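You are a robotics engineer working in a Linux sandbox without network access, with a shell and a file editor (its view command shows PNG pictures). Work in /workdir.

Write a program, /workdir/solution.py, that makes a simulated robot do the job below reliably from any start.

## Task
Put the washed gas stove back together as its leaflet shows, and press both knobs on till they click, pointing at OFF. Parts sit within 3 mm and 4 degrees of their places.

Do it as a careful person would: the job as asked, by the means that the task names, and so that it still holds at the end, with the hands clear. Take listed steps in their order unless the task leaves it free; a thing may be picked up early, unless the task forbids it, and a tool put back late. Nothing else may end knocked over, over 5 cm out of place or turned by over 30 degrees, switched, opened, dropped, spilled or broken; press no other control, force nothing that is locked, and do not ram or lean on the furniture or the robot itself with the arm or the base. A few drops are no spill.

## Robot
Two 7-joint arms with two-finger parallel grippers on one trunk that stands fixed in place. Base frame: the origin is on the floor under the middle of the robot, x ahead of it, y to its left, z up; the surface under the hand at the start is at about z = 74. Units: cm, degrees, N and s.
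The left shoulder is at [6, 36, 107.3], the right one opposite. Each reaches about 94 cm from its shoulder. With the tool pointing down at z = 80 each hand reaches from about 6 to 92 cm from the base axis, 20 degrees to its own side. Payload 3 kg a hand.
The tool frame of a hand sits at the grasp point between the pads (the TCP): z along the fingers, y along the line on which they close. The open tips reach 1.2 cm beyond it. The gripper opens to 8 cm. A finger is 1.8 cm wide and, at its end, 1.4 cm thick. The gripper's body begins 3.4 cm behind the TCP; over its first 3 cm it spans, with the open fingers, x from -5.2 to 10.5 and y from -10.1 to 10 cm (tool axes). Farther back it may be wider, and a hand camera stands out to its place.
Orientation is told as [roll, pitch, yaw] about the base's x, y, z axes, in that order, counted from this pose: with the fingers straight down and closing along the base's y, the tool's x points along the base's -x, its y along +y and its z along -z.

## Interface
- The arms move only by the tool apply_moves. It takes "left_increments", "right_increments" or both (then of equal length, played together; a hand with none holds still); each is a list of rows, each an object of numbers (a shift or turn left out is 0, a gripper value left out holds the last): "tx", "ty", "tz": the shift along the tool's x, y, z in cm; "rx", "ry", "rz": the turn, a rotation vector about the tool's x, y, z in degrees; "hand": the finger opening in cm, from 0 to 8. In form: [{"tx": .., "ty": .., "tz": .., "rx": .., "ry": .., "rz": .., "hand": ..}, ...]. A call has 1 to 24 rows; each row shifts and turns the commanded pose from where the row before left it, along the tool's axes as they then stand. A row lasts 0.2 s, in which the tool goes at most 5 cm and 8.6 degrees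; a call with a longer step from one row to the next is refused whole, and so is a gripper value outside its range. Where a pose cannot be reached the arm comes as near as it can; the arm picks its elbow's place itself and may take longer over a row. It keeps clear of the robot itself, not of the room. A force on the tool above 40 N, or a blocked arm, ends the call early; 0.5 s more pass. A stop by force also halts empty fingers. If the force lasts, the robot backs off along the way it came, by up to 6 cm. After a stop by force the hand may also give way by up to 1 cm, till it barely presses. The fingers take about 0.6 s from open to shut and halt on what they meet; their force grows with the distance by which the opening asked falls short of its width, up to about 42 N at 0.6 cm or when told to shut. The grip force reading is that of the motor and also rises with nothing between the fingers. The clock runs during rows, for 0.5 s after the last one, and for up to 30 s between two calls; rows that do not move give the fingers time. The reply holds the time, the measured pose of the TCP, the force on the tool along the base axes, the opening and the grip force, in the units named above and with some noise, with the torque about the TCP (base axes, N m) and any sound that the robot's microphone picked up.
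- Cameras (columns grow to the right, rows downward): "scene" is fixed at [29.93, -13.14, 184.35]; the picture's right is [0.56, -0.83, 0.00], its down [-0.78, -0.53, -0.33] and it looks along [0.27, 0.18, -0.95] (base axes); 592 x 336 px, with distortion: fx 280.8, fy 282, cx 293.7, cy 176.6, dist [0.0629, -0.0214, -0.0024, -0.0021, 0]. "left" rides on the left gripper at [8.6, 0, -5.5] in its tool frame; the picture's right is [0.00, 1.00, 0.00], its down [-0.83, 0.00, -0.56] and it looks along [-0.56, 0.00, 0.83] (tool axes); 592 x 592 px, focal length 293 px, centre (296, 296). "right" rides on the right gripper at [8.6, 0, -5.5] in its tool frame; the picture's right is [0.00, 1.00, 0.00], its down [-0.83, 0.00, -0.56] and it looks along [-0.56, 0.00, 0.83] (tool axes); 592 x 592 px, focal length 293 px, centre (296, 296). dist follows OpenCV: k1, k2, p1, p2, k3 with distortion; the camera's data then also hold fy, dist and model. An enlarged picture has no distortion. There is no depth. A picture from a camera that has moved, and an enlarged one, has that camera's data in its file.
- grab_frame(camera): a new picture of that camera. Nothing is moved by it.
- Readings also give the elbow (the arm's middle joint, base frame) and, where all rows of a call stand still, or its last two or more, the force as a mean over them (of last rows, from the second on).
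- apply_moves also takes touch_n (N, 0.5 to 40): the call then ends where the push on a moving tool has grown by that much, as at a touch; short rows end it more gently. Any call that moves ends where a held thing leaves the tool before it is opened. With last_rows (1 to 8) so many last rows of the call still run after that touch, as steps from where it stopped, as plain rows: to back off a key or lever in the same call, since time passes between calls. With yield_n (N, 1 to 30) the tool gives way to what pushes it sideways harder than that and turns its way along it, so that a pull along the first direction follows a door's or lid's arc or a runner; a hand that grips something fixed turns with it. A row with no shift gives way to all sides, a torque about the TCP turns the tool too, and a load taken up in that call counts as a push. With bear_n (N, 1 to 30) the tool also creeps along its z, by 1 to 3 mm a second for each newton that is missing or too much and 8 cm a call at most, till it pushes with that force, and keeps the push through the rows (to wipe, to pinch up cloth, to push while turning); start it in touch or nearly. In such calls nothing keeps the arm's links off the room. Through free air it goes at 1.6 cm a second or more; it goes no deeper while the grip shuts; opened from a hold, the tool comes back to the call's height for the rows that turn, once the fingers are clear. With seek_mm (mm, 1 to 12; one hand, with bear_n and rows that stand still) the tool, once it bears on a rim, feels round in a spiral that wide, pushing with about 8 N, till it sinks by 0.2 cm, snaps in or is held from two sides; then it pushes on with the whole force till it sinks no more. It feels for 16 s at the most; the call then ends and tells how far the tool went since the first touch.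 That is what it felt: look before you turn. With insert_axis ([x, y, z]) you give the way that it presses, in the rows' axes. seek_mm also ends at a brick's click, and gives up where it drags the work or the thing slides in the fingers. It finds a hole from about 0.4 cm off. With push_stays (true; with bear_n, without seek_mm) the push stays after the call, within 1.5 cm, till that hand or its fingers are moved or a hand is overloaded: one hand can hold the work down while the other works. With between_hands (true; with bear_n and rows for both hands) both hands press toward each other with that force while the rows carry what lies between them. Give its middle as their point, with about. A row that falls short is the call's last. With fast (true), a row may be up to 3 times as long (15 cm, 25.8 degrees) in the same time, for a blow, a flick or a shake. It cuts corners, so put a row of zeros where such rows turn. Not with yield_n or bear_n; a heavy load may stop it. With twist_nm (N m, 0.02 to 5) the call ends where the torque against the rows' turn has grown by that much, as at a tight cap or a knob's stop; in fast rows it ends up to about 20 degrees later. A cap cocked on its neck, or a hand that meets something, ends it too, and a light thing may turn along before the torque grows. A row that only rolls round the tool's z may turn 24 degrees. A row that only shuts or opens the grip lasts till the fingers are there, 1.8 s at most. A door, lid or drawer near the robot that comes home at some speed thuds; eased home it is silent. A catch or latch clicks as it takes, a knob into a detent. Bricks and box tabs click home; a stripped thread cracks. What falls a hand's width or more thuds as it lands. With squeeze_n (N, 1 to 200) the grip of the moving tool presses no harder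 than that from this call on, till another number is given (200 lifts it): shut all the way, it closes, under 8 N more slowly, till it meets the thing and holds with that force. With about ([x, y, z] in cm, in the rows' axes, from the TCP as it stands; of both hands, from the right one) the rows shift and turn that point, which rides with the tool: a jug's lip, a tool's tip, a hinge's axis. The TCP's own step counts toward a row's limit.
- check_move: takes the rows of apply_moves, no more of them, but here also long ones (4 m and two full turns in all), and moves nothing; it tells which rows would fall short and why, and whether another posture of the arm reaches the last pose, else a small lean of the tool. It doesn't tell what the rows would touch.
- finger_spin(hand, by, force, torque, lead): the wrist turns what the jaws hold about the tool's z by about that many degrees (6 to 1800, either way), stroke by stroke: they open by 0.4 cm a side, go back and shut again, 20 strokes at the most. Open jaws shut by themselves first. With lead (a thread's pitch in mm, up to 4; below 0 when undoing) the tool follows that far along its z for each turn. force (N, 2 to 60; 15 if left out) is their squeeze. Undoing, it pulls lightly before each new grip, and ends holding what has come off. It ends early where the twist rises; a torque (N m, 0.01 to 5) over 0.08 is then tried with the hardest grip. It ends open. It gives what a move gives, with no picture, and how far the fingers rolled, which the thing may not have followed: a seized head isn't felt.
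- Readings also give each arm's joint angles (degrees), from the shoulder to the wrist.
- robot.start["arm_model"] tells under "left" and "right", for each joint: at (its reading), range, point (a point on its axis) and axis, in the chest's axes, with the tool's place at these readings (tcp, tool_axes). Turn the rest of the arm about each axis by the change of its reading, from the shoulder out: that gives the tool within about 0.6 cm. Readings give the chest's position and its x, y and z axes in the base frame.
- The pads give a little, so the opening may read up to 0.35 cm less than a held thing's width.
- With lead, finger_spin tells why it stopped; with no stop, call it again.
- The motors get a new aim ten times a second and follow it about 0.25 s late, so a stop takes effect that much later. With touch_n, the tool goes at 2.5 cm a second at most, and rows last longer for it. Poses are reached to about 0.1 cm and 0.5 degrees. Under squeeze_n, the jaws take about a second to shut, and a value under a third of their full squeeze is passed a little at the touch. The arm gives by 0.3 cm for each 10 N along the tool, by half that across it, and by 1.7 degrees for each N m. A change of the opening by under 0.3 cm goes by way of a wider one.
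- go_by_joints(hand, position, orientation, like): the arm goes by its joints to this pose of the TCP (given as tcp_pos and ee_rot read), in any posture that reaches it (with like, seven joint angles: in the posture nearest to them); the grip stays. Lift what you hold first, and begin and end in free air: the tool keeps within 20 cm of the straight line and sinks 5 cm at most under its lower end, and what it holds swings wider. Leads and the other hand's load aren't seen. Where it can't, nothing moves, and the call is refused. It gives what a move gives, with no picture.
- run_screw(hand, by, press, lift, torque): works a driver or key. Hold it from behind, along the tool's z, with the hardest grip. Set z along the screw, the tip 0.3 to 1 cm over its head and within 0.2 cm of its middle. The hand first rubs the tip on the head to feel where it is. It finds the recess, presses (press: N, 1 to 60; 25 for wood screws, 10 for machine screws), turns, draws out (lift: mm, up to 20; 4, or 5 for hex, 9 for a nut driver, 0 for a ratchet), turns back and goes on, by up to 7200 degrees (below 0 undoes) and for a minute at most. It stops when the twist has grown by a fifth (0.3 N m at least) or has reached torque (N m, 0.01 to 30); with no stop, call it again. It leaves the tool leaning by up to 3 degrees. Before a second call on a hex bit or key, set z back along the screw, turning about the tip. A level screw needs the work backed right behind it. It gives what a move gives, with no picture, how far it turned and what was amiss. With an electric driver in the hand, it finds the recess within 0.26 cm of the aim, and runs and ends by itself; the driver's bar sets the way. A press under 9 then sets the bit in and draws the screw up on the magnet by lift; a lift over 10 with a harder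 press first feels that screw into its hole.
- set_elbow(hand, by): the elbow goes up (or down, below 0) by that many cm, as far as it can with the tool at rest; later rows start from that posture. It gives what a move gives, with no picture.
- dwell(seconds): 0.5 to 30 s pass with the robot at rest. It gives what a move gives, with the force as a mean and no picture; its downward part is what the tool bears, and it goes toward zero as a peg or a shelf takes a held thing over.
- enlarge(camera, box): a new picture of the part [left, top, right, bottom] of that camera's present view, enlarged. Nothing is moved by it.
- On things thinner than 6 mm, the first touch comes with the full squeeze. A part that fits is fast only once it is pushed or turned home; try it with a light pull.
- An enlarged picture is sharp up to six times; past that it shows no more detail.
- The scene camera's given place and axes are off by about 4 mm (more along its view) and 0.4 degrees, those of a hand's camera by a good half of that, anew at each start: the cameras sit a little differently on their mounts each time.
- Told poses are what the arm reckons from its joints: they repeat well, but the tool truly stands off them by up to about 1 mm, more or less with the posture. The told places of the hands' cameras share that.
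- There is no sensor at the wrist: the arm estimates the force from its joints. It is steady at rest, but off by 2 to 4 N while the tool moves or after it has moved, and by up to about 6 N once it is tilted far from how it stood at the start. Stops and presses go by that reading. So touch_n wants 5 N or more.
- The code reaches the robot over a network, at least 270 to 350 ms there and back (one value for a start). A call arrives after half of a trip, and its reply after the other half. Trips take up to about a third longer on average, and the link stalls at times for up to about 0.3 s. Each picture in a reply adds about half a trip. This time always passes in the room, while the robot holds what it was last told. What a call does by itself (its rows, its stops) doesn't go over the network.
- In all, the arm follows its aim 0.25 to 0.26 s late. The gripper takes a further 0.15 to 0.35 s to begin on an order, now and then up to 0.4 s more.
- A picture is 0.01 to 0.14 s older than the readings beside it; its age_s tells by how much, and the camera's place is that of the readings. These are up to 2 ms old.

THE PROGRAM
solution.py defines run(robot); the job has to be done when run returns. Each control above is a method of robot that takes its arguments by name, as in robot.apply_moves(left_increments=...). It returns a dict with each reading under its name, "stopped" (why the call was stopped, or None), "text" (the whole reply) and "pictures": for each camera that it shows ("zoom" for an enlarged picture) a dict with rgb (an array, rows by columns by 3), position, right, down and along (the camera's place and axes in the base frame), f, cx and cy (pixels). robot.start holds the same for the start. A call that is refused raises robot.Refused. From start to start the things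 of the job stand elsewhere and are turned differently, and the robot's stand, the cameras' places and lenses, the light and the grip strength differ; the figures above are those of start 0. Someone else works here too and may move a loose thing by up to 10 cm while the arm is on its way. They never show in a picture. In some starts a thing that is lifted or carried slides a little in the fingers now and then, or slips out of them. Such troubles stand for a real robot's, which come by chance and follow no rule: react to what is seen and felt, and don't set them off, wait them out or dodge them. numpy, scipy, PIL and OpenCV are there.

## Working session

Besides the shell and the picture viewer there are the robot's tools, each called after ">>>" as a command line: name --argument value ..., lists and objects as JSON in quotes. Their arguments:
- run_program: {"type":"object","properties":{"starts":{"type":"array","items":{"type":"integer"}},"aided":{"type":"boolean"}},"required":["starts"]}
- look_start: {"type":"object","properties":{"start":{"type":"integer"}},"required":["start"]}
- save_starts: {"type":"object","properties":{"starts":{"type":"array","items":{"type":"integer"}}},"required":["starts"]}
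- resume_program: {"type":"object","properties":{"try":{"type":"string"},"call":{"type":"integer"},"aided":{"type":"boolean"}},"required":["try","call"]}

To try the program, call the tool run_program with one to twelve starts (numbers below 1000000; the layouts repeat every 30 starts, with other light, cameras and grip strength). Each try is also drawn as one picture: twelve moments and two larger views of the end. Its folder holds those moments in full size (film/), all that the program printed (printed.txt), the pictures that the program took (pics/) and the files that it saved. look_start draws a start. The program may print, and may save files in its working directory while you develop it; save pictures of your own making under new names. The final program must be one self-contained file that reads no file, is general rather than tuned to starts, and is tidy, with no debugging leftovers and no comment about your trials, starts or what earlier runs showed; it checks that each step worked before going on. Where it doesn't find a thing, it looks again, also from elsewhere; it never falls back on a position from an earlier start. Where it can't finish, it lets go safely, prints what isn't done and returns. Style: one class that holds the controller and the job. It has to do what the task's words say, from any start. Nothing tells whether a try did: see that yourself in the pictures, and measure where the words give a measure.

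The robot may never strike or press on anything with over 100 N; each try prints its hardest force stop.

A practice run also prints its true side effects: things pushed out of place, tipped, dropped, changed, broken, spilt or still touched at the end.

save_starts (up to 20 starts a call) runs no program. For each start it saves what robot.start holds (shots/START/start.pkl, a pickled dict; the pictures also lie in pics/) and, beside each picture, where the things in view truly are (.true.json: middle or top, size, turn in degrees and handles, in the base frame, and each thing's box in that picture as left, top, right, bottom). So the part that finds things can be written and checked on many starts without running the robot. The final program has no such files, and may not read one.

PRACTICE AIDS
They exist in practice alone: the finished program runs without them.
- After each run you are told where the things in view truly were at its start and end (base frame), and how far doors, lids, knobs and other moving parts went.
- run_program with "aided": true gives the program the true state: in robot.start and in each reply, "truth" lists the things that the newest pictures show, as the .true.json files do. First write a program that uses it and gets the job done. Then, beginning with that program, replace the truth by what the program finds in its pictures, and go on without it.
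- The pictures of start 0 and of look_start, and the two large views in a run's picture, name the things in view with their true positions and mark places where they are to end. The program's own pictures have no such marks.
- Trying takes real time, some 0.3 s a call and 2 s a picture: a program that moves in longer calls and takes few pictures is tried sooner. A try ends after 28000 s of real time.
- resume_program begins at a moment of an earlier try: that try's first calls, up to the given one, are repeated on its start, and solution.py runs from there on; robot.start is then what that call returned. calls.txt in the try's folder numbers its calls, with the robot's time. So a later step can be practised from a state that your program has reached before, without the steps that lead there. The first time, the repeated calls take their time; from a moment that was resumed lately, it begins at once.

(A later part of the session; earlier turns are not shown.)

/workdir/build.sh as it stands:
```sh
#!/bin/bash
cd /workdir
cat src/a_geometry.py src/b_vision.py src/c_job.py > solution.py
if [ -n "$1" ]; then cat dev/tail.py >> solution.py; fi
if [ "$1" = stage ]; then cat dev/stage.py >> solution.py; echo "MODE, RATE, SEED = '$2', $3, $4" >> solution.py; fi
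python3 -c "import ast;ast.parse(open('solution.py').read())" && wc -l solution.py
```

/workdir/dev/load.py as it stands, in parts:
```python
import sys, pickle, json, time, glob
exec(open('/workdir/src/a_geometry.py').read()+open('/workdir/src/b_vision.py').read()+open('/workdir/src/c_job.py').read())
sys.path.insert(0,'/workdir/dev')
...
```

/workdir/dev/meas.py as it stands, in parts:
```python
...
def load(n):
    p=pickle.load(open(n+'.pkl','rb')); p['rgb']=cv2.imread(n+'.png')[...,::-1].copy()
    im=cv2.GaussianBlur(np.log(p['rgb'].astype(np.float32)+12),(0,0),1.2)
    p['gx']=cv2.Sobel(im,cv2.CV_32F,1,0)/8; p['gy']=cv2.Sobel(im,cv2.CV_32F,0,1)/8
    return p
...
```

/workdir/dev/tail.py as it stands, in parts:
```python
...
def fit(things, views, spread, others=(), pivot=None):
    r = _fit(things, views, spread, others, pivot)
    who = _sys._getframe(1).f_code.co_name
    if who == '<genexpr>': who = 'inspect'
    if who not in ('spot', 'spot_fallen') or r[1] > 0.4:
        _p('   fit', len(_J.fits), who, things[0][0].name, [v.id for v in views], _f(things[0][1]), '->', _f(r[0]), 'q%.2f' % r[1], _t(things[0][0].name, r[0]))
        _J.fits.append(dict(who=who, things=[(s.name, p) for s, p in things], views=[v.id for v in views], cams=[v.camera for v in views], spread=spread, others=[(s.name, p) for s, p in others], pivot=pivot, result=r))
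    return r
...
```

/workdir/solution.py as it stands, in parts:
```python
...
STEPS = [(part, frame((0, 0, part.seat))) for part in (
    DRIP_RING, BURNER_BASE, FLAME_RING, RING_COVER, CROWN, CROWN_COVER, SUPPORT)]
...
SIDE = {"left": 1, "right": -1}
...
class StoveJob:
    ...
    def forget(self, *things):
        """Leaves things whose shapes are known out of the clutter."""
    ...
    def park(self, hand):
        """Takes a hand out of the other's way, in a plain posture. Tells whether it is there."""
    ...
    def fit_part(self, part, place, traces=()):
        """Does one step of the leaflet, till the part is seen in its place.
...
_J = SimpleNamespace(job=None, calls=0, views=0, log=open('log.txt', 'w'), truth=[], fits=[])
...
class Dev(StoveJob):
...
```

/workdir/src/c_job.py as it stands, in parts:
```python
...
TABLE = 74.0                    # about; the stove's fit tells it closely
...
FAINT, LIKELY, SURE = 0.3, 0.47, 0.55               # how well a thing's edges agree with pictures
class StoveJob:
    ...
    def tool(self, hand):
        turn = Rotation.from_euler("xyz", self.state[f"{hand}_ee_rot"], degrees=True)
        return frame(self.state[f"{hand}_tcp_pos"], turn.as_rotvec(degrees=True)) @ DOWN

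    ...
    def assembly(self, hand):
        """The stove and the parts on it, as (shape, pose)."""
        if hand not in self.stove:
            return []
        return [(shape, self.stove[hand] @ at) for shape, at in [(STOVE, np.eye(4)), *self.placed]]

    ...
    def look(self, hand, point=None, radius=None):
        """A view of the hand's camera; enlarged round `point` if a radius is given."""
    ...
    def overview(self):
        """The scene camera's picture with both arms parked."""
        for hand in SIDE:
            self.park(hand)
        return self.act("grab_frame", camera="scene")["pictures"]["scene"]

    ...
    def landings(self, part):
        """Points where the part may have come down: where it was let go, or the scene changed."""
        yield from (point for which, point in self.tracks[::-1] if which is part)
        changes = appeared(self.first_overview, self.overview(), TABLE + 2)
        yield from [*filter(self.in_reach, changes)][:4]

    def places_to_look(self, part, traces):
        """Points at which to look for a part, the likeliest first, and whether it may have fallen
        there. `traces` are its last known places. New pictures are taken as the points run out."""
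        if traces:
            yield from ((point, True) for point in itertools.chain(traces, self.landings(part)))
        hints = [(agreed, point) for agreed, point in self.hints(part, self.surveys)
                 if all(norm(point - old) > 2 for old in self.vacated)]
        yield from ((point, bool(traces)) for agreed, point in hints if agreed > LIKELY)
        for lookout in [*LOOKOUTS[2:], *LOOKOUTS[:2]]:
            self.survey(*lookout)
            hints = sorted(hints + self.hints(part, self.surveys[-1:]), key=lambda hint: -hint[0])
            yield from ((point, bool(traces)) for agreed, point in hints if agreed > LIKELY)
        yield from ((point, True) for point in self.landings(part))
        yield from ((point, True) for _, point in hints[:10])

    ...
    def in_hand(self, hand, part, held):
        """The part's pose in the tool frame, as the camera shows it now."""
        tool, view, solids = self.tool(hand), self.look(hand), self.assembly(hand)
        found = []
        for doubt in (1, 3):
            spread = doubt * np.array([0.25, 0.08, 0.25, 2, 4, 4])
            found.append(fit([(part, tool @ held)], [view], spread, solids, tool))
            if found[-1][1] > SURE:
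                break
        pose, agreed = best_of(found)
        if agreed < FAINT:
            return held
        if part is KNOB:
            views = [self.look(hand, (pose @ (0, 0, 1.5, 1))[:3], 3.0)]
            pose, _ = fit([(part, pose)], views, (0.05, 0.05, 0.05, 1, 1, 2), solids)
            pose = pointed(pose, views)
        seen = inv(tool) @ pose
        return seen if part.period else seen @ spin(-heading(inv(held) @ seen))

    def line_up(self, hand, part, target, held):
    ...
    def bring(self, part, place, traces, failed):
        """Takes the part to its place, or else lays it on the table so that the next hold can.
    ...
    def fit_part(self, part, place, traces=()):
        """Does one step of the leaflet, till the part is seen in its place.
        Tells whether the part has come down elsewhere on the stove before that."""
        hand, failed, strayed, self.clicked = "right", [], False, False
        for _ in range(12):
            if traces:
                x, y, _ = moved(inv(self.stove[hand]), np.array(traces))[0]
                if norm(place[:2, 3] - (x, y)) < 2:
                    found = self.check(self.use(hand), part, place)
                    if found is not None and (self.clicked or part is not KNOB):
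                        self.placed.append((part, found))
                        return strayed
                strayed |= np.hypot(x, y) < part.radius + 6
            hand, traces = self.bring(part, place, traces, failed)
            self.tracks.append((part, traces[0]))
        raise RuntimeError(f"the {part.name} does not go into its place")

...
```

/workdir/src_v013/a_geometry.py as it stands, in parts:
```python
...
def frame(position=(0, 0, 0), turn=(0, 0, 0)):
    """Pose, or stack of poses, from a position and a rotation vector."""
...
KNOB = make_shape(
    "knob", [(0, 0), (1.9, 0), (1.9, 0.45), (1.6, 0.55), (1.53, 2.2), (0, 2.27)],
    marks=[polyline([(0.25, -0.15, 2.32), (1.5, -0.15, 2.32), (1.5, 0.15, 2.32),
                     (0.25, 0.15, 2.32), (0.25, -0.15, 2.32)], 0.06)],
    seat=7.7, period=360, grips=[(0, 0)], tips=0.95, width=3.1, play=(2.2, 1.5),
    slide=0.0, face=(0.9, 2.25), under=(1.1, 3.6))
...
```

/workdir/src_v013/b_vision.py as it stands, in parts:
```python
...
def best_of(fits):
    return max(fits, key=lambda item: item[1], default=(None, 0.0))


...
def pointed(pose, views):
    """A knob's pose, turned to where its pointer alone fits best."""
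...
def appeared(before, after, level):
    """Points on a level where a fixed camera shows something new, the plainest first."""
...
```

```bash
cd /workdir && cp -r src src_v015 && cat dev/k3.py && python3 - <<'E'
p='src/c_job.py'; s=open(p).read()
old=s[s.index("        tool, view, solids = self.tool(hand), self.look(hand), self.assembly(hand)\n"):s.index("        seen = inv(tool) @ pose\n")]
new='''        tool, view, solids = self.tool(hand), self.look(hand), self.assembly(hand)
        pivot = tool @ frame(turn=(0, np.degrees(np.arctan2(held[0, 2], held[2, 2])), 0))
        roll = 0 if part is KNOB else 2             # the pads keep a knob's wall square
        found = []
        for doubt in (1, 3):
            spread = doubt * np.array([0.25, 0.08, 0.25, roll, 4, 4])
            found.append(fit([(part, tool @ held)], [view], spread, solids, pivot))
            if found[-1][1] > SURE:
                break
        pose, agreed = best_of(found)
        if agreed < FAINT:
            return held
        if part is KNOB:
            views = [self.look(hand, (pose @ (0, 0, 1.5, 1))[:3], 3.0)]
            pose, _ = fit([(part, pose)], views, (0.05, 0.05, 0.05, roll, 1, 2), solids, pivot)
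            pose = pointed(pose, views)
'''
s=s.replace(old,new)
old=s[s.index("        changes = appeared(self.first_overview"):s.index("    def places_to_look")]
new='''        changes = appeared(self.first_overview, self.overview(), TABLE + 2)
        burner = self.stove["right"][:3, 3]
        yield from sorted([*filter(self.in_reach, changes)][:8],
                          key=lambda point: norm(point - burner) < 16)

'''
s=s.replace(old,new)
s=s.replace('''                strayed |= np.hypot(x, y) < part.radius + 6
            hand, traces = self.bring(part, place, traces, failed)
            self.tracks.append((part, traces[0]))
''','''                strayed |= np.hypot(x, y) < part.radius + 6
                self.tracks.append((part, traces[0]))
            hand, traces = self.bring(part, place, traces, failed)
''')
open(p,'w').write(s)
E
diff src_v015/c_job.py src/c_job.py; cat dev/lg.sh; ./dev/lg.sh 014_start62 200 | head -150
```

```text
exec(open('/workdir/dev/load.py').read())
cv2.setNumThreads(1)
res=[]
for run in sorted(glob.glob('runs/01[1345]_start*'))[int(sys.argv[1])::2]:
    fs=pickle.load(open(run+'/fits.pkl','rb')); last=None
    for k,f in enumerate(fs):
        if f['who']=='take': last=k
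        if f['who']=='in_hand' and f['things'][0][0]=='knob' and last is not None and f['pivot'] is not None:
            k2=next(i for i in range(k,len(fs)) if fs[i]['who']=='in_hand' and fs[i]['pivot'] is None)
            last=None
            f,vs=refit(run,k); f2,zs=refit(run,k2); tool=f['pivot']; prior=f['things'][0][1]; held=inv(tool)@prior
            if lean(prior)>8: continue
            t=min((t for t in zs[0].d['truth'] if t['name']=='stove knob'),key=lambda t:norm(np.subtract(t['centre'],prior[:3,3])))
            old=pointed(f2['result'][0],zs)
            pivot=tool@frame(turn=(0,np.degrees(np.arctan2(held[0,2],held[2,2])),0))
            p,a=fit([(KNOB,prior)],vs,(.25,.08,.25,0,4,4),f['others'],pivot)
            p,a2=fit([(KNOB,p)],zs,(.05,.05,.05,0,1,2),f['others'],pivot); p=pointed(p,zs)
            th=wrap(t['yaw']+90)
            print(run[5:],'tilt %2.0f turn %4.0f true h%2d l%d | old dh %4.1f l%.1f | new dh %4.1f l%.1f q%.2f %.2f | xy old %.2f new %.2f'%(lean(tool@DOWN),heading(tool@DOWN),th,t['tilt'],wrap(heading(old)-th),lean(old),wrap(heading(p)-th),lean(p),a,a2,norm((old@(0,0,1.1,1))[:2]-t['centre'][:2]),norm((p@(0,0,1.1,1))[:2]-t['centre'][:2])),flush=True)
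436c436,438
<         yield from [*filter(self.in_reach, changes)][:4]
---
>         burner = self.stove["right"][:3, 3]
>         yield from sorted([*filter(self.in_reach, changes)][:8],
>                           key=lambda point: norm(point - burner) < 16)
565a568,569
>         pivot = tool @ frame(turn=(0, np.degrees(np.arctan2(held[0, 2], held[2, 2])), 0))
>         roll = 0 if part is KNOB else 2             # the pads keep a knob's wall square
568,569c572,573
<             spread = doubt * np.array([0.25, 0.08, 0.25, 2, 4, 4])
<             found.append(fit([(part, tool @ held)], [view], spread, solids, tool))
---
>             spread = doubt * np.array([0.25, 0.08, 0.25, roll, 4, 4])
>             found.append(fit([(part, tool @ held)], [view], spread, solids, pivot))
577c581
<             pose, _ = fit([(part, pose)], views, (0.05, 0.05, 0.05, 1, 1, 2), solids)
---
>             pose, _ = fit([(part, pose)], views, (0.05, 0.05, 0.05, roll, 1, 2), solids, pivot)
725a730
>                 self.tracks.append((part, traces[0]))
727d731
<             self.tracks.append((part, traces[0]))
#!/bin/bash
# short log of a run
cut -c1-${2:-200} /workdir/runs/$1*/log.txt | grep -v -e " spot " -e " calibrate " -e SURVEY -e "LET_GO" -e "^.* FIND " -e "find_stove"
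[2 6s]   JOINTS left [-11.3, -35.1, -15.9, 146.6, -9.8, 67.6, -20.7] -> [-29.7, -33.6, 0.3, 146.7, 0.2, 66.9, -29.6] [38.0, 53.99, 109.99]
[4 11s]   JOINTS right [-5.9, -36.0, -20.6, 146.4, -12.9, 68.3, -18.0] -> [-29.8, -33.7, 0.4, 146.8, 0.3, 66.9, -29.8] [37.97, -53.98, 110.01]
[14 30s]    fit 0 inspect stove [0, 1, 2, 3] (65.53 -3.59 74.00 h0.0 l0.0) -> (65.48 -3.80 74.06 h-0.1 l0.0) q0.57 TRUE [64.6, -4.0, 78.6] h0 l0 foot 74.0
[14 30s]    fit 1 inspect stove [0, 1, 2, 3] (88.91 5.82 74.00 h162.0 l0.0) -> (88.95 5.82 74.17 h162.1 l0.0) q0.11 TRUE [64.6, -4.0, 78.6] h0 l0 foot 74.0
[14 30s]    fit 2 inspect stove [0, 1, 2, 3] (65.50 -3.62 74.00 h0.0 l0.0) -> (65.48 -3.82 74.08 h-0.2 l0.0) q0.57 TRUE [64.6, -4.0, 78.6] h0 l0 foot 74.0
[14 30s]    fit 3 inspect stove [0, 1, 2, 3] (90.34 -12.14 74.00 h-118.0 l0.0) -> (90.13 -12.12 73.99 h-118.9 l0.0) q0.16 TRUE [64.6, -4.0, 78.6] h0 l0 foot 74.0
[14 30s] FIND_STOVE => None  cpu 3
[27 66s] CALIBRATE right => None (65.40 -4.11 73.97 h0.1 l0.0) mount [ 0.06 -0.15  0.49] [ 0.08 -0.03 -0.01] cpu 3
[41 106s] CALIBRATE left => None (65.27 -4.04 73.86 h0.1 l0.0) mount [ 0.07 -0.08 -0.37] [ 0.1  -0.02 -0.15] cpu 3
[41 106s] FIND_TABLE_ENDS => None {'left': np.float64(43.76327243435609)} cpu 0
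[46 127s] LOOK_FOR drip ring [60.55 21.7  73.79] => (60.56 21.71 73.88 h-0.0 l0.0)  cpu 1
[46 127s] PLAN drip ring (60.56 21.71 73.88 h-0.0 l0.0) => [left (4.14 2.39 2.05 h-60.0 l0.0)]  cpu 0
[48 135s]   JOINTS left [-41.0, -33.7, 10.3, 146.1, 6.3, 67.5, -35.0] -> [-30.1, -33.6, 0.6, 146.6, 0.4, 67.1, -29.8] [37.96, 54.01, 110.0]
[50 140s]    fit 18 take drip ring [18] (60.56 21.71 73.88 h-0.0 l0.0) -> (60.54 21.73 73.90 h-0.0 l0.0) q0.66 TRUE [60.6, 21.7, 75.0] h-1 l0 foot 74.0
[53 147s] TAKE left drip ring => (-0.01 -4.75 2.11 h-60.0 l0.2)  cpu 0
[54 149s] PICK left drip ring => (-0.01 -4.75 2.11 h-60.0 l0.2) tool (64.70 24.11 79.44 h-59.9 l0.3) w 0.30 J [-2, 35, 13, 115, -14, 32, -39] cpu 0
[56 154s]    fit 19 in_hand drip ring [19] (65.28 -4.06 83.60 h-14.9 l0.1) -> (65.20 -4.13 83.59 h-14.6 l0.2) q0.61 TRUE [65.2, -4.1, 84.7] h-16 l0 foot 83.7
[56 154s]    held (65.20 -4.13 83.59 h-14.9 l0.2) TRUE [65.2, -4.1, 84.7] h-16 l0 foot 83.7 change (-0.06 -0.09 -0.01 h0.0 l0.1)
[56 154s] LINE_UP left drip ring => [(-0.06 -4.85 2.12 h-60.0 l0.1) [0.0 (65.27 -4.04 80.06 h-14.9 l0.0) 0.0]] tool (69.86 -2.81 85.72 h-74.9 l0.2) w 0.30 J [18, 52, 18, 74, -17, 57, -35] cpu 0
[58 161s]   ! apply_moves stopped in row 15 (left hand): the force on the tool changed by as much as was asked; the commanded pose now l heard None [] [69.98, -2.63, 82.2] [-0.2, -0.5, 0.3] w 0.3
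[58 161s] LOWER left drip ring => True tool (69.98 -2.63 82.20 h-74.9 l0.4) w 0.30 J [18, 55, 18, 73, -18, 54, -36] cpu 0
[60 165s] PUT left drip ring => [65.31 -3.96 80.1 ]  cpu 0
[60 165s] BRING drip ring (0.00 0.00 6.20 h0.0 l0.0) => [left [[65.31 -3.96 80.1 ] [60.56 21.71 73.88]]]  cpu 9
[64 172s]    fit 20 check drip ring [20, 21] (65.27 -4.04 80.06 h0.1 l0.0) -> (65.43 -4.00 80.07 h0.1 l0.3) q0.66 TRUE [65.5, -4.0, 81.2] h-16 l0 foot 80.2
[64 172s] CHECK left drip ring => (0.16 0.04 6.21 h-0.0 l0.3)  cpu 1
[64 172s] FIT_PART drip ring (0.00 0.00 6.20 h0.0 l0.0) => False  cpu 9
[68 183s] LOOK_FOR burner base [78.59 19.04 73.85] => (78.62 19.06 73.84 h-0.0 l0.0)  cpu 1
[68 183s] PLAN burner base (78.62 19.06 73.84 h-0.0 l0.0) => [left (-4.01 -1.07 2.30 h-75.0 l0.0)]  cpu 1
[70 190s]    fit 24 take burner base [24] (78.62 19.06 73.84 h-0.0 l0.0) -> (78.63 19.06 73.87 h-0.0 l0.0) q0.77 TRUE [78.6, 19.1, 75.1] h-34 l0 foot 74.0
[73 197s] TAKE left burner base => (-0.07 4.17 2.30 h-74.7 l0.0)  cpu 0
[74 199s] PICK left burner base => (-0.07 4.17 2.30 h-74.7 l0.0) tool (74.59 17.99 79.65 h-74.7 l0.1) w 0.44 J [3, 50, 14, 86, -16, 46, -52] cpu 0
[76 204s]    fit 25 in_hand burner base [25] (65.29 -4.00 83.97 h-0.0 l0.1) -> (65.21 -4.03 83.86 h-0.0 l0.6) q0.72 TRUE [65.2, -4.0, 85.1] h-32 l0 foot 83.9
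[76 204s]    held (65.21 -4.03 83.86 h-0.0 l0.6) TRUE [65.2, -4.0, 85.1] h-32 l0 foot 83.9 change (-0.08 -0.03 -0.10 h-0.0 l0.5)
[76 204s] LINE_UP left burner base => [(-0.07 4.09 2.40 h-74.7 l0.5) [0.3 (65.27 -4.04 80.46 h0.1 l0.0) 0.3]] tool (61.25 -5.04 86.27 h-74.7 l0.1) w 0.41 J [20, 40, 19, 94, -16, 49, -29] cpu 0
[78 211s] LOWER left burner base => True tool (61.33 -5.07 83.21 h-74.7 l0.8) w 0.41 J [22, 44, 18, 93, -18, 47, -28] cpu 0
[80 214s] PUT left burner base => [65.3  -4.03 80.84]  cpu 0
[80 214s] BRING burner base (0.00 0.00 6.60 h0.0 l0.0) => [left [[65.3  -4.03 80.84] [78.62 19.06 73.84]]]  cpu 7
[84 221s]    fit 26 check burner base [26, 27] (65.27 -4.04 80.46 h0.1 l0.0) -> (65.27 -4.05 80.50 h0.1 l0.2) q0.82 TRUE [65.3, -4.0, 81.7] h-32 l0 foot 80.6
[84 221s] CHECK left burner base => (-0.00 -0.01 6.64 h-0.0 l0.2)  cpu 1
[84 221s] FIT_PART burner base (0.00 0.00 6.60 h0.0 l0.0) => False  cpu 7
[88 232s] LOOK_FOR flame ring [92.76 29.59 73.86] => (92.74 29.65 73.87 h-0.0 l0.0)  cpu 1
[88 232s] PLAN flame ring (92.74 29.65 73.87 h-0.0 l0.0) => [left (-2.69 -2.69 2.18 h-45.0 l24.0)]  cpu 0
[90 237s]    fit 30 take flame ring [30] (92.74 29.65 73.87 h-0.0 l0.0) -> (93.18 29.47 73.90 h-0.0 l0.0) q0.09 TRUE [100.6, 27.4, 74.9] h-178 l0 foot 74.0
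[90 237s] TAKE left flame ring => None  cpu 0
[90 237s] PICK left flame ring => None tool (90.04 27.02 79.47 h-45.0 l23.8) w 2.81 J [-5, 74, 17, 48, 1, 42, -48] cpu 0
[90 237s] BRING flame ring (0.00 0.00 8.30 h0.0 l0.0) => [left [[92.74 29.65 73.87]]]  cpu 5
[96 252s]    fit 32 spot_fallen flame ring [31, 32, 33] (100.54 27.45 73.86 h0.0 l0.0) -> (100.55 27.43 73.94 h-0.0 l0.6) q0.81 TRUE [100.6, 27.4, 74.9] h-178 l0 foot 74.0
[96 252s]    fit 33 spot_fallen flame ring [31, 32, 33] (100.55 27.43 73.94 h-0.0 l0.6) -> (100.55 27.43 73.94 h-0.0 l0.6) q0.81 TRUE [100.6, 27.4, 74.9] h-178 l0 foot 74.0
[96 252s]    fit 34 spot_fallen flame ring [31, 32, 33] (100.14 27.98 74.38 h-90.0 l8.0) -> (100.53 27.44 73.96 h-89.8 l0.7) q0.82 TRUE [100.6, 27.4, 74.9] h-178 l0 foot 74.0
[96 252s]    fit 35 spot_fallen flame ring [31, 32, 33] (100.53 27.44 73.96 h-89.8 l0.7) -> (100.55 27.43 73.94 h-89.8 l0.6) q0.82 TRUE [100.6, 27.4, 74.9] h-178 l0 foot 74.0
[96 252s]    fit 36 spot_fallen flame ring [31, 32, 33] (99.74 27.73 74.38 h90.0 l8.0) -> (100.53 27.44 73.96 h90.3 l0.5) q0.81 TRUE [100.6, 27.4, 74.9] h-178 l0 foot 74.0
[96 252s]    fit 37 spot_fallen flame ring [31, 32, 33] (100.53 27.44 73.96 h90.3 l0.5) -> (100.55 27.43 73.94 h90.3 l0.6) q0.81 TRUE [100.6, 27.4, 74.9] h-178 l0 foot 74.0
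[96 252s]    fit 38 spot_fallen flame ring [31, 32, 33] (100.79 27.45 74.89 h180.0 l16.0) -> (100.95 27.23 74.59 h178.9 l13.8) q0.41 TRUE [100.6, 27.4, 74.9] h-178 l0 foot 74.0
[96 252s]    fit 39 spot_fallen flame ring [31, 32, 33] (100.95 27.23 74.59 h178.9 l13.8) -> (100.97 27.17 74.54 h178.7 l13.9) q0.42 TRUE [100.6, 27.4, 74.9] h-178 l0 foot 74.0
[96 252s]    fit 40 spot_fallen flame ring [31, 32, 33] (99.34 28.41 74.89 h90.0 l16.0) -> (99.97 28.07 74.28 h90.0 l15.1) q0.43 TRUE [100.6, 27.4, 74.9] h-178 l0 foot 74.0
[96 252s]    fit 41 spot_fallen flame ring [31, 32, 33] (99.97 28.07 74.28 h90.0 l15.1) -> (100.10 28.00 74.13 h90.1 l14.4) q0.44 TRUE [100.6, 27.4, 74.9] h-178 l0 foot 74.0
[96 252s]    fit 42 spot_fallen flame ring [31, 32, 33] (100.58 27.38 76.07 h163.2 l179.3) -> (100.55 27.39 76.13 h-162.3 l179.0) q0.40 TRUE [100.6, 27.4, 74.9] h-178 l0 foot 74.0
[96 252s]    fit 43 spot_fallen flame ring [31, 32, 33] (99.99 27.85 74.89 h180.0 l16.0) -> (100.42 27.47 73.79 h179.8 l8.0) q0.52 TRUE [100.6, 27.4, 74.9] h-178 l0 foot 74.0
[96 252s]    fit 44 spot_fallen flame ring [31, 32, 33] (100.42 27.47 73.79 h179.8 l8.0) -> (100.55 27.43 73.94 h179.8 l0.5) q0.81 TRUE [100.6, 27.4, 74.9] h-178 l0 foot 74.0
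[100 272s]    fit 45 inspect flame ring [34, 35] (100.64 27.41 73.88 h-0.0 l0.0) -> (100.59 27.43 73.94 h0.0 l0.1) q0.88 TRUE [100.6, 27.4, 74.9] h-178 l0 foot 74.0
[100 272s]    fit 46 inspect flame ring [34, 35] (100.55 27.43 73.94 h-0.0 l0.6) -> (100.59 27.43 73.94 h-0.0 l0.1) q0.88 TRUE [100.6, 27.4, 74.9] h-178 l0 foot 74.0
[100 272s]    fit 47 inspect flame ring [34, 35] (100.55 27.43 73.94 h-89.8 l0.6) -> (100.59 27.43 73.94 h-89.7 l0.1) q0.88 TRUE [100.6, 27.4, 74.9] h-178 l0 foot 74.0
[100 272s]    fit 48 inspect flame ring [34, 35] (100.55 27.43 73.94 h90.3 l0.6) -> (100.59 27.43 73.94 h90.4 l0.1) q0.88 TRUE [100.6, 27.4, 74.9] h-178 l0 foot 74.0
[100 272s]    fit 49 inspect flame ring [34, 35] (100.55 27.43 73.94 h179.8 l0.5) -> (100.59 27.43 73.94 h179.8 l0.1) q0.88 TRUE [100.6, 27.4, 74.9] h-178 l0 foot 74.0
[100 272s]    fit 50 inspect flame ring [34, 35] (100.56 27.41 75.74 h115.3 l179.4) -> (100.59 27.43 76.14 h-134.4 l179.7) q0.44 TRUE [100.6, 27.4, 74.9] h-178 l0 foot 74.0
[100 272s] LOOK_FOR flame ring [92.74 29.65 73.87] => (100.59 27.43 73.94 h90.4 l0.1)  cpu 15
[100 272s] PLAN flame ring (100.59 27.43 73.94 h90.4 l0.1) => [None None]  cpu 0
[100 272s] PLAN flame ring (100.59 27.43 73.94 h90.4 l0.1) => [None None]  cpu 0
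[108 295s] LOOK_FOR flame ring [ 33.47 105.63  76.  ] => None  cpu 13
[115 326s] LOOK_FOR flame ring [61.9  -4.33 76.  ] => None  cpu 16
[118 351s]   JOINTS right [-57.3, -37.2, 24.4, 146.2, 15.3, 68.9, -42.9] -> [-30.3, -33.6, 0.9, 146.7, 0.4, 67.0, -29.7] [37.96, -54.04, 109.98]
[124 365s] LOOK_FOR flame ring [73.26 -4.55 76.  ] => None  cpu 15
[127 389s]   JOINTS right [-50.4, -35.5, 18.6, 146.5, 11.4, 67.9, -39.5] -> [-30.1, -33.8, 0.6, 146.9, 0.5, 66.7, -29.8] [38.02, -54.0, 110.01]
[133 403s] LOOK_FOR flame ring [ 20.23 111.83  76.  ] => None  cpu 12
[140 437s]   JOINTS left [-58.5, -37.3, 25.4, 146.0, 16.1, 69.5, -43.9] -> [-30.1, -33.9, 0.6, 147.0, 0.4, 66.6, -30.0] [37.95, 54.0, 109.96]
[146 451s]    fit 55 spot_fallen flame ring [50, 51, 52] (100.46 27.52 73.86 h0.0 l0.0) -> (100.60 27.41 73.88 h-0.0 l0.6) q0.82 TRUE [100.6, 27.4, 74.9] h-178 l0 foot 74.0
[146 451s]    fit 56 spot_fallen flame ring [50, 51, 52] (100.60 27.41 73.88 h-0.0 l0.6) -> (100.61 27.41 73.88 h-0.1 l0.6) q0.82 TRUE [100.6, 27.4, 74.9] h-178 l0 foot 74.0
[146 451s]    fit 57 spot_fallen flame ring [50, 51, 52] (100.06 28.04 74.38 h-90.0 l8.0) -> (100.59 27.42 73.90 h-89.9 l0.7) q0.81 TRUE [100.6, 27.4, 74.9] h-178 l0 foot 74.0
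[146 451s]    fit 58 spot_fallen flame ring [50, 51, 52] (100.59 27.42 73.90 h-89.9 l0.7) -> (100.61 27.41 73.88 h-89.9 l0.6) q0.82 TRUE [100.6, 27.4, 74.9] h-178 l0 foot 74.0
[146 451s]    fit 59 spot_fallen flame ring [50, 51, 52] (100.71 27.52 74.89 h180.0 l16.0) -> (101.01 27.29 74.55 h179.2 l14.6) q0.43 TRUE [100.6, 27.4, 74.9] h-178 l0 foot 74.0
[146 451s]    fit 60 spot_fallen flame ring [50, 51, 52] (101.01 27.29 74.55 h179.2 l14.6) -> (101.02 27.22 74.52 h179.1 l14.5) q0.43 TRUE [100.6, 27.4, 74.9] h-178 l0 foot 74.0
[146 451s]    fit 61 spot_fallen flame ring [50, 51, 52] (100.59 27.40 75.85 h-16.1 l177.5) -> (100.50 27.43 75.90 h-30.2 l176.9) q0.40 TRUE [100.6, 27.4, 74.9] h-178 l0 foot 74.0
[146 451s]    fit 62 spot_fallen flame ring [50, 51, 52] (99.88 27.74 74.89 h45.0 l16.0) -> (100.57 27.42 73.91 h45.5 l0.4) q0.81 TRUE [100.6, 27.4, 74.9] h-178 l0 foot 74.0
[146 451s]    fit 63 spot_fallen flame ring [50, 51, 52] (100.57 27.42 73.91 h45.5 l0.4) -> (100.61 27.41 73.88 h45.5 l0.6) q0.81 TRUE [100.6, 27.4, 74.9] h-178 l0 foot 74.0
[150 472s]    fit 64 inspect flame ring [53, 54] (100.63 27.39 73.87 h-0.0 l0.0) -> (100.60 27.43 73.91 h0.0 l0.1) q0.87 TRUE [100.6, 27.4, 74.9] h-178 l0 foot 74.0
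[150 472s]    fit 65 inspect flame ring [53, 54] (100.61 27.41 73.88 h-0.1 l0.6) -> (100.60 27.43 73.91 h-0.0 l0.1) q0.87 TRUE [100.6, 27.4, 74.9] h-178 l0 foot 74.0
[150 472s]    fit 66 inspect flame ring [53, 54] (100.61 27.41 73.88 h-89.9 l0.6) -> (100.60 27.44 73.91 h-89.9 l0.1) q0.87 TRUE [100.6, 27.4, 74.9] h-178 l0 foot 74.0
[150 472s]    fit 67 inspect flame ring [53, 54] (100.61 27.41 73.88 h45.5 l0.6) -> (100.60 27.44 73.91 h45.5 l0.1) q0.86 TRUE [100.6, 27.4, 74.9] h-178 l0 foot 74.0
[150 472s]    fit 68 inspect flame ring [53, 54] (100.61 27.39 75.68 h5.8 l179.4) -> (100.61 27.44 75.70 h50.4 l179.8) q0.38 TRUE [100.6, 27.4, 74.9] h-178 l0 foot 74.0
[150 472s] LOOK_FOR flame ring [100.66  27.32  73.87] => (100.60 27.43 73.91 h-0.0 l0.1)  cpu 14
[150 472s] PLAN flame ring (100.60 27.43 73.91 h-0.0 l0.1) => [None None]  cpu 0
[150 472s] PLAN flame ring (100.60 27.43 73.91 h-0.0 l0.1) => [None None]  cpu 0
[167 521s]   JOINTS left [-41.0, -33.9, 10.2, 146.4, 6.1, 67.5, -35.0] -> [-30.0, -33.4, 0.7, 146.5, 0.4, 67.2, -29.7] [38.04, 53.94, 110.05]
[177 547s]   JOINTS right [-17.4, -34.3, -10.7, 146.8, -6.5, 67.3, -23.8] -> [-29.3, -33.6, -0.1, 146.6, -0.1, 67.0, -29.4] [38.04, -54.01, 110.0]
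[194 588s] LOOK_FOR flame ring [35.73 80.42 76.  ] => None  cpu 14
[200 616s] LOOK_FOR flame ring [ 38.47 110.71  76.  ] => None  cpu 10
[202 634s]   JOINTS left [-50.0, -35.8, 18.4, 147.1, 11.1, 67.7, -39.5] -> [-30.3, -33.7, 0.8, 146.8, 0.6, 67.0, -29.7] [37.98, 53.98, 110.0]
[202 634s] memory 612 cpu 161.136838674
```

```bash
cd /workdir && sed -n 85,103p runs/014_start62/calls.txt | cut -c1-200; ls runs/014_start62 | head -20; ls shots | head -30; python3 - <<'E'
import pickle
s=pickle.load(open('shots/2/start.pkl','rb')); print(s.keys()); print({k:(v if k!='rgb' else v.shape) for k,v in s['pictures']['left'].items()})
j=pickle.load(open('runs/014_start62/job.pkl','rb')); print(j['shoulder'], j['clutter'].shape)
E
ls runs/014_start62/pics | head; cat runs/014_start62/pics/$(ls runs/014_start62/pics | grep json | sed -n 3p)
```

```text
85 229.1 s apply_moves
86 229.4 s grab_frame
87 231.7 s apply_moves
88 232.0 s grab_frame
89 237.4 s apply_moves
90 237.8 s grab_frame
91 242.3 s apply_moves
92 242.7 s grab_frame
93 244.9 s apply_moves
94 245.2 s grab_frame
95 251.7 s apply_moves
96 252.0 s grab_frame
97 269.2 s apply_moves
98 269.6 s enlarge
99 272.0 s apply_moves
100 272.4 s enlarge
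101 280.0 s apply_moves
102 280.4 s grab_frame
103 285.7 s apply_moves
calls.txt
film
film.png
fits.pkl
job.pkl
log.txt
pics
printed.txt
solution.py
v000.pkl
v001.pkl
v002.pkl
v003.pkl
v004.pkl
v005.pkl
v006.pkl
v007.pkl
v008.pkl
v009.pkl
v010.pkl
0
1
10
11
12
13
14
15
16
17
18
19
2
3
4
5
6
7
8
9
dict_keys(['stopped', 'text', 't', 'left_tcp_pos', 'left_ee_rot', 'left_ft_force', 'left_ft_torque', 'left_width', 'left_finger_force', 'left_joint angles', 'left_elbow', 'right_tcp_pos', 'right_ee_rot', 'right_ft_force', 'right_ft_torque', 'right_width', 'right_finger_force', 'right_joint angles', 'right_elbow', 'chest position', 'chest axes', 'pictures', 'arm_model'])
{'position': array([ 48.24,  23.5 , 109.2 ]), 'right': array([-0.   ,  1.   , -0.001]), 'down': array([8.274e-01, 5.000e-04, 5.616e-01]), 'along': array([ 5.616e-01, -7.000e-04, -8.274e-01]), 'f': 293.1, 'cx': 296.0, 'cy': 296.0, 'age_s': 0.027, 'rgb': (592, 592, 3)}
{'left': array([  6.  ,  36.  , 107.32]), 'right': array([  6.  , -36.  , 107.32])} (2351, 3)
000_left.json
000_left.png
000_right.json
000_right.png
000_scene.json
000_scene.png
007_scene.json
007_scene.png
009_left.json
009_left.png
{"position": [42.05, -18.82, 185.32], "right": [0.4307, -0.9025, 0.0], "down": [-0.8779, -0.4189, -0.2319], "along": [0.2093, 0.0999, -0.9727], "f": 264.9, "cx": 293.7, "cy": 176.6, "fy": 266.0, "dist": [0.0629, -0.0214, -0.0024, -0.0021, 0], "model": "radial", "age_s": 0.088}
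```

```bash
cd /workdir && cat > dev/mkresume.py <<'E'
"""usage: mkresume.py RUN LAYOUT NPLACED X Y  -> appends a resume tail to solution.py (dev build)"""
import sys, pickle, base64, zlib, numpy as np
from PIL import Image
import json, glob
run, layout, n, x, y = sys.argv[1], sys.argv[2], int(sys.argv[3]), float(sys.argv[4]), float(sys.argv[5])
j = pickle.load(open(f'/workdir/runs/{run}/job.pkl', 'rb'))
s = pickle.load(open(f'/workdir/shots/{layout}/start.pkl', 'rb'))
j['arm_model'] = s['arm_model']
pics = {}
for h in ('left', 'right'):
    d = json.load(open(f'/workdir/runs/{run}/pics/000_{h}.json'))
    pics[h] = dict(f=d['f'], cx=d['cx'], cy=d['cy'], rgb=np.zeros((592, 592, 3), np.uint8))
j['pictures'] = pics
f = sorted(glob.glob(f'/workdir/runs/{run}/pics/*_scene.png'))[1]
d = json.load(open(f[:-3] + 'json')); d = {k: np.array(v) if isinstance(v, list) else v for k, v in d.items()}; d['rgb'] = np.array(Image.open(f).convert('RGB'))
j['overview'] = d
blob = base64.b85encode(zlib.compress(pickle.dumps(j))).decode()
open('/workdir/solution.py', 'a').write(f'''
import base64 as _b, zlib as _z
_S = _pk.loads(_z.decompress(_b.b85decode({blob!r})))
def run(robot):
    robot.start['arm_model'] = _S['arm_model']; robot.start['pictures'] = _S['pictures']
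    job = _J.job = Dev(robot)
    job.mount, job.stove, job.clutter, job.first_overview = _S['mount'], _S['stove'], _S['clutter'], _S['overview']
    job.placed = STEPS[:{n}]; job.forget(); job.vacated = [np.array([60.5, 21.7, 73.9])]
    part, place = STEPS[{n}]
    try:
        job.fit_part(part, place, [np.array([{x}, {y}, 73.9])])
        for h in SIDE: job.park(h)
    finally:
        _pk.dump(_J.fits, open('fits.pkl', 'wb'))
''')
E
./build.sh dev && python3 dev/mkresume.py 014_start62 2 2 92.74 29.65 && python3 -c "import solution" && ls -la solution.py
```

```text
1554 solution.py
-rw-r--r-- 1 agent agent 668947 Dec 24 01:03 solution.py
```

>>> resume_program --try "014_start62" --call 90 --aided true

```text
start 62: the program ran to its end; ended at 865 s after 181 calls; force stops 0; side effects: none; picture: runs/016_start62/film.png
truly, at the start (base frame, cm): drip ring middle [60.6, 21.7, 75.0], turned -91.0 degrees; burner base middle [78.6, 19.1, 75.1], turned -124.0 degrees; brass flame ring middle [92.8, 29.7, 74.9], turned 92.0 degrees; burner ring cover middle [75.3, -28.2, 74.5], turned -87.0 degrees; brass crown middle [76.3, -44.7, 75.7], turned -86.0 degrees; crown cover middle [67.7, -38.7, 74.7], turned -42.0 degrees; pan support middle [52.2, -33.1, 76.6], turned 175.0 degrees; stove knob middle [46.8, 32.6, 75.1], turned 61.0 degrees; stove knob middle [61.4, 35.6, 75.1], turned -116.0 degrees; gas stove middle [64.6, -4.0, 78.6], turned -90.0 degrees; green mould lid middle [53.0, -54.5, 74.7], turned -90.0 degrees; pink mould lid middle [61.0, -54.5, 74.7], turned -90.0 degrees
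truly, at the end (base frame, cm): drip ring middle [65.5, -4.0, 81.2], turned -106.0 degrees; burner base middle [65.3, -4.0, 81.7], turned -122.0 degrees; brass flame ring middle [65.3, -4.1, 83.2], turned 106.0 degrees; burner ring cover middle [75.3, -28.2, 74.5], turned -87.0 degrees; brass crown middle [76.3, -44.7, 75.7], turned -86.0 degrees; crown cover middle [67.7, -38.7, 74.7], turned -42.0 degrees; pan support middle [52.2, -33.1, 76.6], turned 175.0 degrees; stove knob middle [46.8, 32.6, 75.1], turned 61.0 degrees; stove knob middle [61.4, 35.6, 75.1], turned -116.0 degrees; green mould lid middle [53.0, -54.5, 74.7], turned -90.0 degrees; kulfi mould middle [51.9, -65.8, 75.2], turned 164.0 degrees; pink mould lid middle [61.0, -54.5, 74.7], turned -90.0 degrees; kulfi mould middle [60.1, -65.7, 75.2], turned 161.0 degrees
```

```bash
cd /workdir && ./dev/lg.sh 016_start62 220 | grep -v -e spot_fallen -e inspect | head -80
```

```text
[10 271s] LOOK_FOR flame ring [92.74 29.65 73.9 ] => (100.55 27.43 73.97 h0.0 l0.1)  cpu 14
[10 271s] PLAN flame ring (100.55 27.43 73.97 h0.0 l0.1) => [None None]  cpu 0
[10 271s] PLAN flame ring (100.55 27.43 73.97 h0.0 l0.1) => [None None]  cpu 0
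[14 289s]   ! apply_moves stopped in row 15 (left hand): the force on the tool changed by as much as was asked; the commanded pose now l heard None [] [93.99, 31.93, 77.27] [2.3, 0.0, 1.3] w 7.98
[15 291s]   ! apply_moves stopped in row 4 (left hand): the force on the tool changed by as much as was asked; the commanded pose now li heard None [] [93.98, 31.91, 77.26] [2.4, 0.4, 0.0] w 8.0
[17 298s] DRAW_IN left flame ring => True  cpu 1
[17 298s] BRING flame ring (0.00 0.00 8.30 h0.0 l0.0) => [left [[96.07 27.83 73.97]]]  cpu 14
[29 338s] LOOK_FOR flame ring [96.07 27.83 73.97] => (100.65 27.35 73.95 h-89.8 l0.1)  cpu 13
[29 338s] PLAN flame ring (100.65 27.35 73.95 h-89.8 l0.1) => [None None]  cpu 0
[29 338s] PLAN flame ring (100.65 27.35 73.95 h-89.8 l0.1) => [None None]  cpu 0
[33 357s]   ! apply_moves stopped in row 16 (left hand): the force on the tool changed by as much as was asked; the commanded pose now l heard None [] [94.23, 31.81, 77.26] [2.4, -1.2, 1.1] w 8.0
[34 358s]   ! apply_moves stopped in row 5 (left hand): the force on the tool changed by as much as was asked; the commanded pose now li heard None [] [94.18, 31.75, 77.27] [1.8, 0.3, 0.4] w 8.0
[36 365s] DRAW_IN left flame ring => True  cpu 0
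[36 365s] BRING flame ring (0.00 0.00 8.30 h0.0 l0.0) => [left [[96.17 27.76 73.95]]]  cpu 14
[48 406s] LOOK_FOR flame ring [96.17 27.76 73.95] => (99.93 27.33 73.94 h0.1 l0.1)  cpu 14
[48 406s] PLAN flame ring (99.93 27.33 73.94 h0.1 l0.1) => [None None]  cpu 0
[48 406s] PLAN flame ring (99.93 27.33 73.94 h0.1 l0.1) => [None None]  cpu 0
[52 424s]   ! apply_moves stopped in row 15 (left hand): the force on the tool changed by as much as was asked; the commanded pose now l heard None [] [93.75, 31.71, 77.3] [1.8, 0.7, 1.6] w 8.0
[53 426s]   ! apply_moves stopped in row 4 (left hand): the force on the tool changed by as much as was asked; the commanded pose now li heard None [] [93.74, 31.74, 77.28] [2.6, -0.3, 1.3] w 8.0
[55 433s] DRAW_IN left flame ring => True  cpu 1
[55 433s] BRING flame ring (0.00 0.00 8.30 h0.0 l0.0) => [left [[95.45 27.74 73.94]]]  cpu 15
[58 444s]   JOINTS left [-3.1, -36.7, -22.8, 146.2, -14.5, 68.9, -16.4] -> [-30.0, -33.6, 0.6, 146.7, 0.2, 66.9, -29.7] [38.04, 53.99, 109.97]
[68 478s] LOOK_FOR flame ring [95.45 27.74 73.94] => (99.74 27.34 73.95 h-89.7 l0.1)  cpu 13
[68 478s] PLAN flame ring (99.74 27.34 73.95 h-89.7 l0.1) => [None None]  cpu 0
[68 478s] PLAN flame ring (99.74 27.34 73.95 h-89.7 l0.1) => [None None]  cpu 0
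[72 496s]   ! apply_moves stopped in row 16 (left hand): the force on the tool changed by as much as was asked; the commanded pose now l heard None [] [93.65, 31.64, 77.27] [3.2, -0.3, 1.8] w 8.0
[73 498s]   ! apply_moves stopped in row 4 (left hand): the force on the tool changed by as much as was asked; the commanded pose now li heard None [] [93.63, 31.74, 77.23] [3.0, -0.4, 2.7] w 8.0
[75 505s] DRAW_IN left flame ring => True  cpu 1
[75 505s] BRING flame ring (0.00 0.00 8.30 h0.0 l0.0) => [left [[95.26 27.75 73.95]]]  cpu 14
[86 544s] LOOK_FOR flame ring [95.26 27.75 73.95] => (99.39 27.37 73.92 h0.0 l0.1)  cpu 14
[86 544s] PLAN flame ring (99.39 27.37 73.92 h0.0 l0.1) => [None None]  cpu 0
[86 544s] PLAN flame ring (99.39 27.37 73.92 h0.0 l0.1) => [None None]  cpu 0
[90 562s]   ! apply_moves stopped in row 15 (left hand): the force on the tool changed by as much as was asked; the commanded pose now l heard None [] [93.34, 31.83, 77.27] [3.1, 1.4, 2.3] w 8.0
[91 564s]   ! apply_moves stopped in row 4 (left hand): the force on the tool changed by as much as was asked; the commanded pose now li heard None [] [93.26, 31.89, 77.29] [2.7, 1.2, 1.6] w 8.0
[93 571s] DRAW_IN left flame ring => True  cpu 0
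[93 571s] BRING flame ring (0.00 0.00 8.30 h0.0 l0.0) => [left [[94.91 27.79 73.92]]]  cpu 14
[105 611s] LOOK_FOR flame ring [94.91 27.79 73.92] => (99.01 27.36 73.94 h-0.0 l0.1)  cpu 14
[105 611s] PLAN flame ring (99.01 27.36 73.94 h-0.0 l0.1) => [None None]  cpu 0
[105 611s] PLAN flame ring (99.01 27.36 73.94 h-0.0 l0.1) => [None None]  cpu 0
[109 630s]   ! apply_moves stopped in row 15 (left hand): the force on the tool changed by as much as was asked; the commanded pose now l heard None [] [92.99, 31.71, 77.27] [2.4, -0.5, 2.0] w 8.0
[110 632s]   ! apply_moves stopped in row 4 (left hand): the force on the tool changed by as much as was asked; the commanded pose now li heard None [] [92.94, 31.74, 77.25] [2.2, -0.1, 1.9] w 8.0
[112 638s] DRAW_IN left flame ring => True  cpu 1
[112 638s] BRING flame ring (0.00 0.00 8.30 h0.0 l0.0) => [left [[94.53 27.77 73.94]]]  cpu 15
[124 679s] LOOK_FOR flame ring [94.53 27.77 73.94] => (98.80 27.38 73.91 h-0.1 l0.1)  cpu 14
[124 679s] PLAN flame ring (98.80 27.38 73.91 h-0.1 l0.1) => [None None]  cpu 0
[124 679s] PLAN flame ring (98.80 27.38 73.91 h-0.1 l0.1) => [None None]  cpu 0
[128 698s]   ! apply_moves stopped in row 15 (left hand): the force on the tool changed by as much as was asked; the commanded pose now l heard None [] [92.76, 31.86, 77.26] [1.1, 0.3, 1.7] w 8.0
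[129 699s]   ! apply_moves stopped in row 5 (left hand): the force on the tool changed by as much as was asked; the commanded pose now li heard None [] [92.67, 31.84, 77.29] [2.9, -0.7, 1.5] w 8.0
[131 706s] DRAW_IN left flame ring => True  cpu 1
[131 706s] BRING flame ring (0.00 0.00 8.30 h0.0 l0.0) => [left [[94.32 27.8  73.91]]]  cpu 15
[134 718s]   JOINTS left [-0.9, -37.3, -24.9, 146.4, -15.9, 69.0, -15.5] -> [-29.9, -33.7, 0.5, 146.8, 0.2, 66.8, -29.3] [38.04, 53.98, 109.98]
[144 750s] LOOK_FOR flame ring [94.32 27.8  73.91] => (97.95 27.39 73.93 h-0.0 l0.1)  cpu 13
[144 750s] PLAN flame ring (97.95 27.39 73.93 h-0.0 l0.1) => [None None]  cpu 0
[144 750s] PLAN flame ring (97.95 27.39 73.93 h-0.0 l0.1) => [None None]  cpu 0
[148 769s]   ! apply_moves stopped in row 18 (left hand): the force on the tool changed by as much as was asked; the commanded pose now l heard None [] [93.89, 31.6, 76.28] [1.1, -0.4, 1.4] w 8.0
[149 772s]   ! apply_moves stopped in row 6 (left hand): the force on the tool changed by as much as was asked; the commanded pose now li heard None [] [93.86, 31.56, 76.19] [1.8, -0.5, 0.6] w 8.0
[151 778s] DRAW_IN left flame ring => True  cpu 1
[151 778s] BRING flame ring (0.00 0.00 8.30 h0.0 l0.0) => [left [[93.47 27.8  73.93]]]  cpu 14
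[163 818s] LOOK_FOR flame ring [93.47 27.8  73.93] => (89.11 28.28 73.92 h0.0 l0.1)  cpu 13
[163 818s] PLAN flame ring (89.11 28.28 73.92 h0.0 l0.1) => [left (-3.67 -0.98 2.15 h-75.0 l16.0)]  cpu 0
[165 826s]    fit 200 take flame ring [45] (89.11 28.28 73.92 h0.0 l0.1) -> (89.10 28.29 73.93 h0.0 l0.1) q0.92 TRUE [89.2, 28.3, 74.9] h-177 l0 foot 74.0
[168 833s] TAKE left flame ring => (0.59 3.77 2.09 h-74.8 l16.4)  cpu 0
[169 835s] PICK left flame ring => (0.59 3.77 2.09 h-74.8 l16.4) tool (85.42 27.26 79.55 h-74.8 l16.4) w 1.59 J [-8, 68, 20, 56, -3, 53, -74] cpu 0
[171 840s]    fit 201 in_hand flame ring [46] (65.33 -4.03 85.58 h14.9 l0.1) -> (65.35 -4.14 85.58 h14.0 l0.1) q0.88 TRUE [65.4, -4.2, 86.6] h-164 l0 foot 85.7
[171 840s]    held (65.35 -4.14 85.58 h14.9 l0.1) TRUE [65.4, -4.2, 86.6] h-164 l0 foot 85.7 change (-0.01 -0.12 0.00 h0.0 l0.0)
[171 840s] LINE_UP left flame ring => [(0.48 3.73 2.12 h-74.8 l16.4) [0.0 (65.27 -4.04 82.16 h15.1 l0.0) 0.0]] tool (62.05 -5.90 87.75 h-59.9 l16.4) w 1.59 J [20, 36, 17, 104, -5, 26, -22] cpu 0
[173 847s]   ! apply_moves stopped in row 16 (left hand): the force on the tool changed by as much as was asked; the commanded pose now l heard None [] [62.0, -5.84, 84.42] [0.0, -1.2, -0.9] w 1.59
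[173 847s] LOWER left flame ring => True tool (62.00 -5.84 84.42 h-59.3 l16.4) w 1.59 J [21, 39, 16, 104, -6, 23, -22] cpu 0
[175 850s] PUT left flame ring => [65.28 -4.05 82.25]  cpu 0
[175 850s] BRING flame ring (0.00 0.00 8.30 h0.0 l0.0) => [left [[65.28 -4.05 82.25] [89.11 28.28 73.92]]]  cpu 14
[179 857s]    fit 202 check flame ring [47, 48] (65.27 -4.04 82.16 h0.1 l0.0) -> (65.27 -4.09 82.20 h0.1 l0.1) q0.92 TRUE [65.3, -4.1, 83.2] h-164 l0 foot 82.3
[179 857s] CHECK left flame ring => (-0.01 -0.05 8.34 h-0.0 l0.1)  cpu 1
[179 857s] FIT_PART flame ring (0.00 0.00 8.30 h0.0 l0.0) => False  cpu 130
[181 865s]   JOINTS left [-9.2, -35.1, -17.5, 146.2, -11.0, 68.1, -19.4] -> [-29.8, -33.7, 0.5, 146.7, 0.0, 67.0, -29.3] [37.94, 53.99, 110.01]
```

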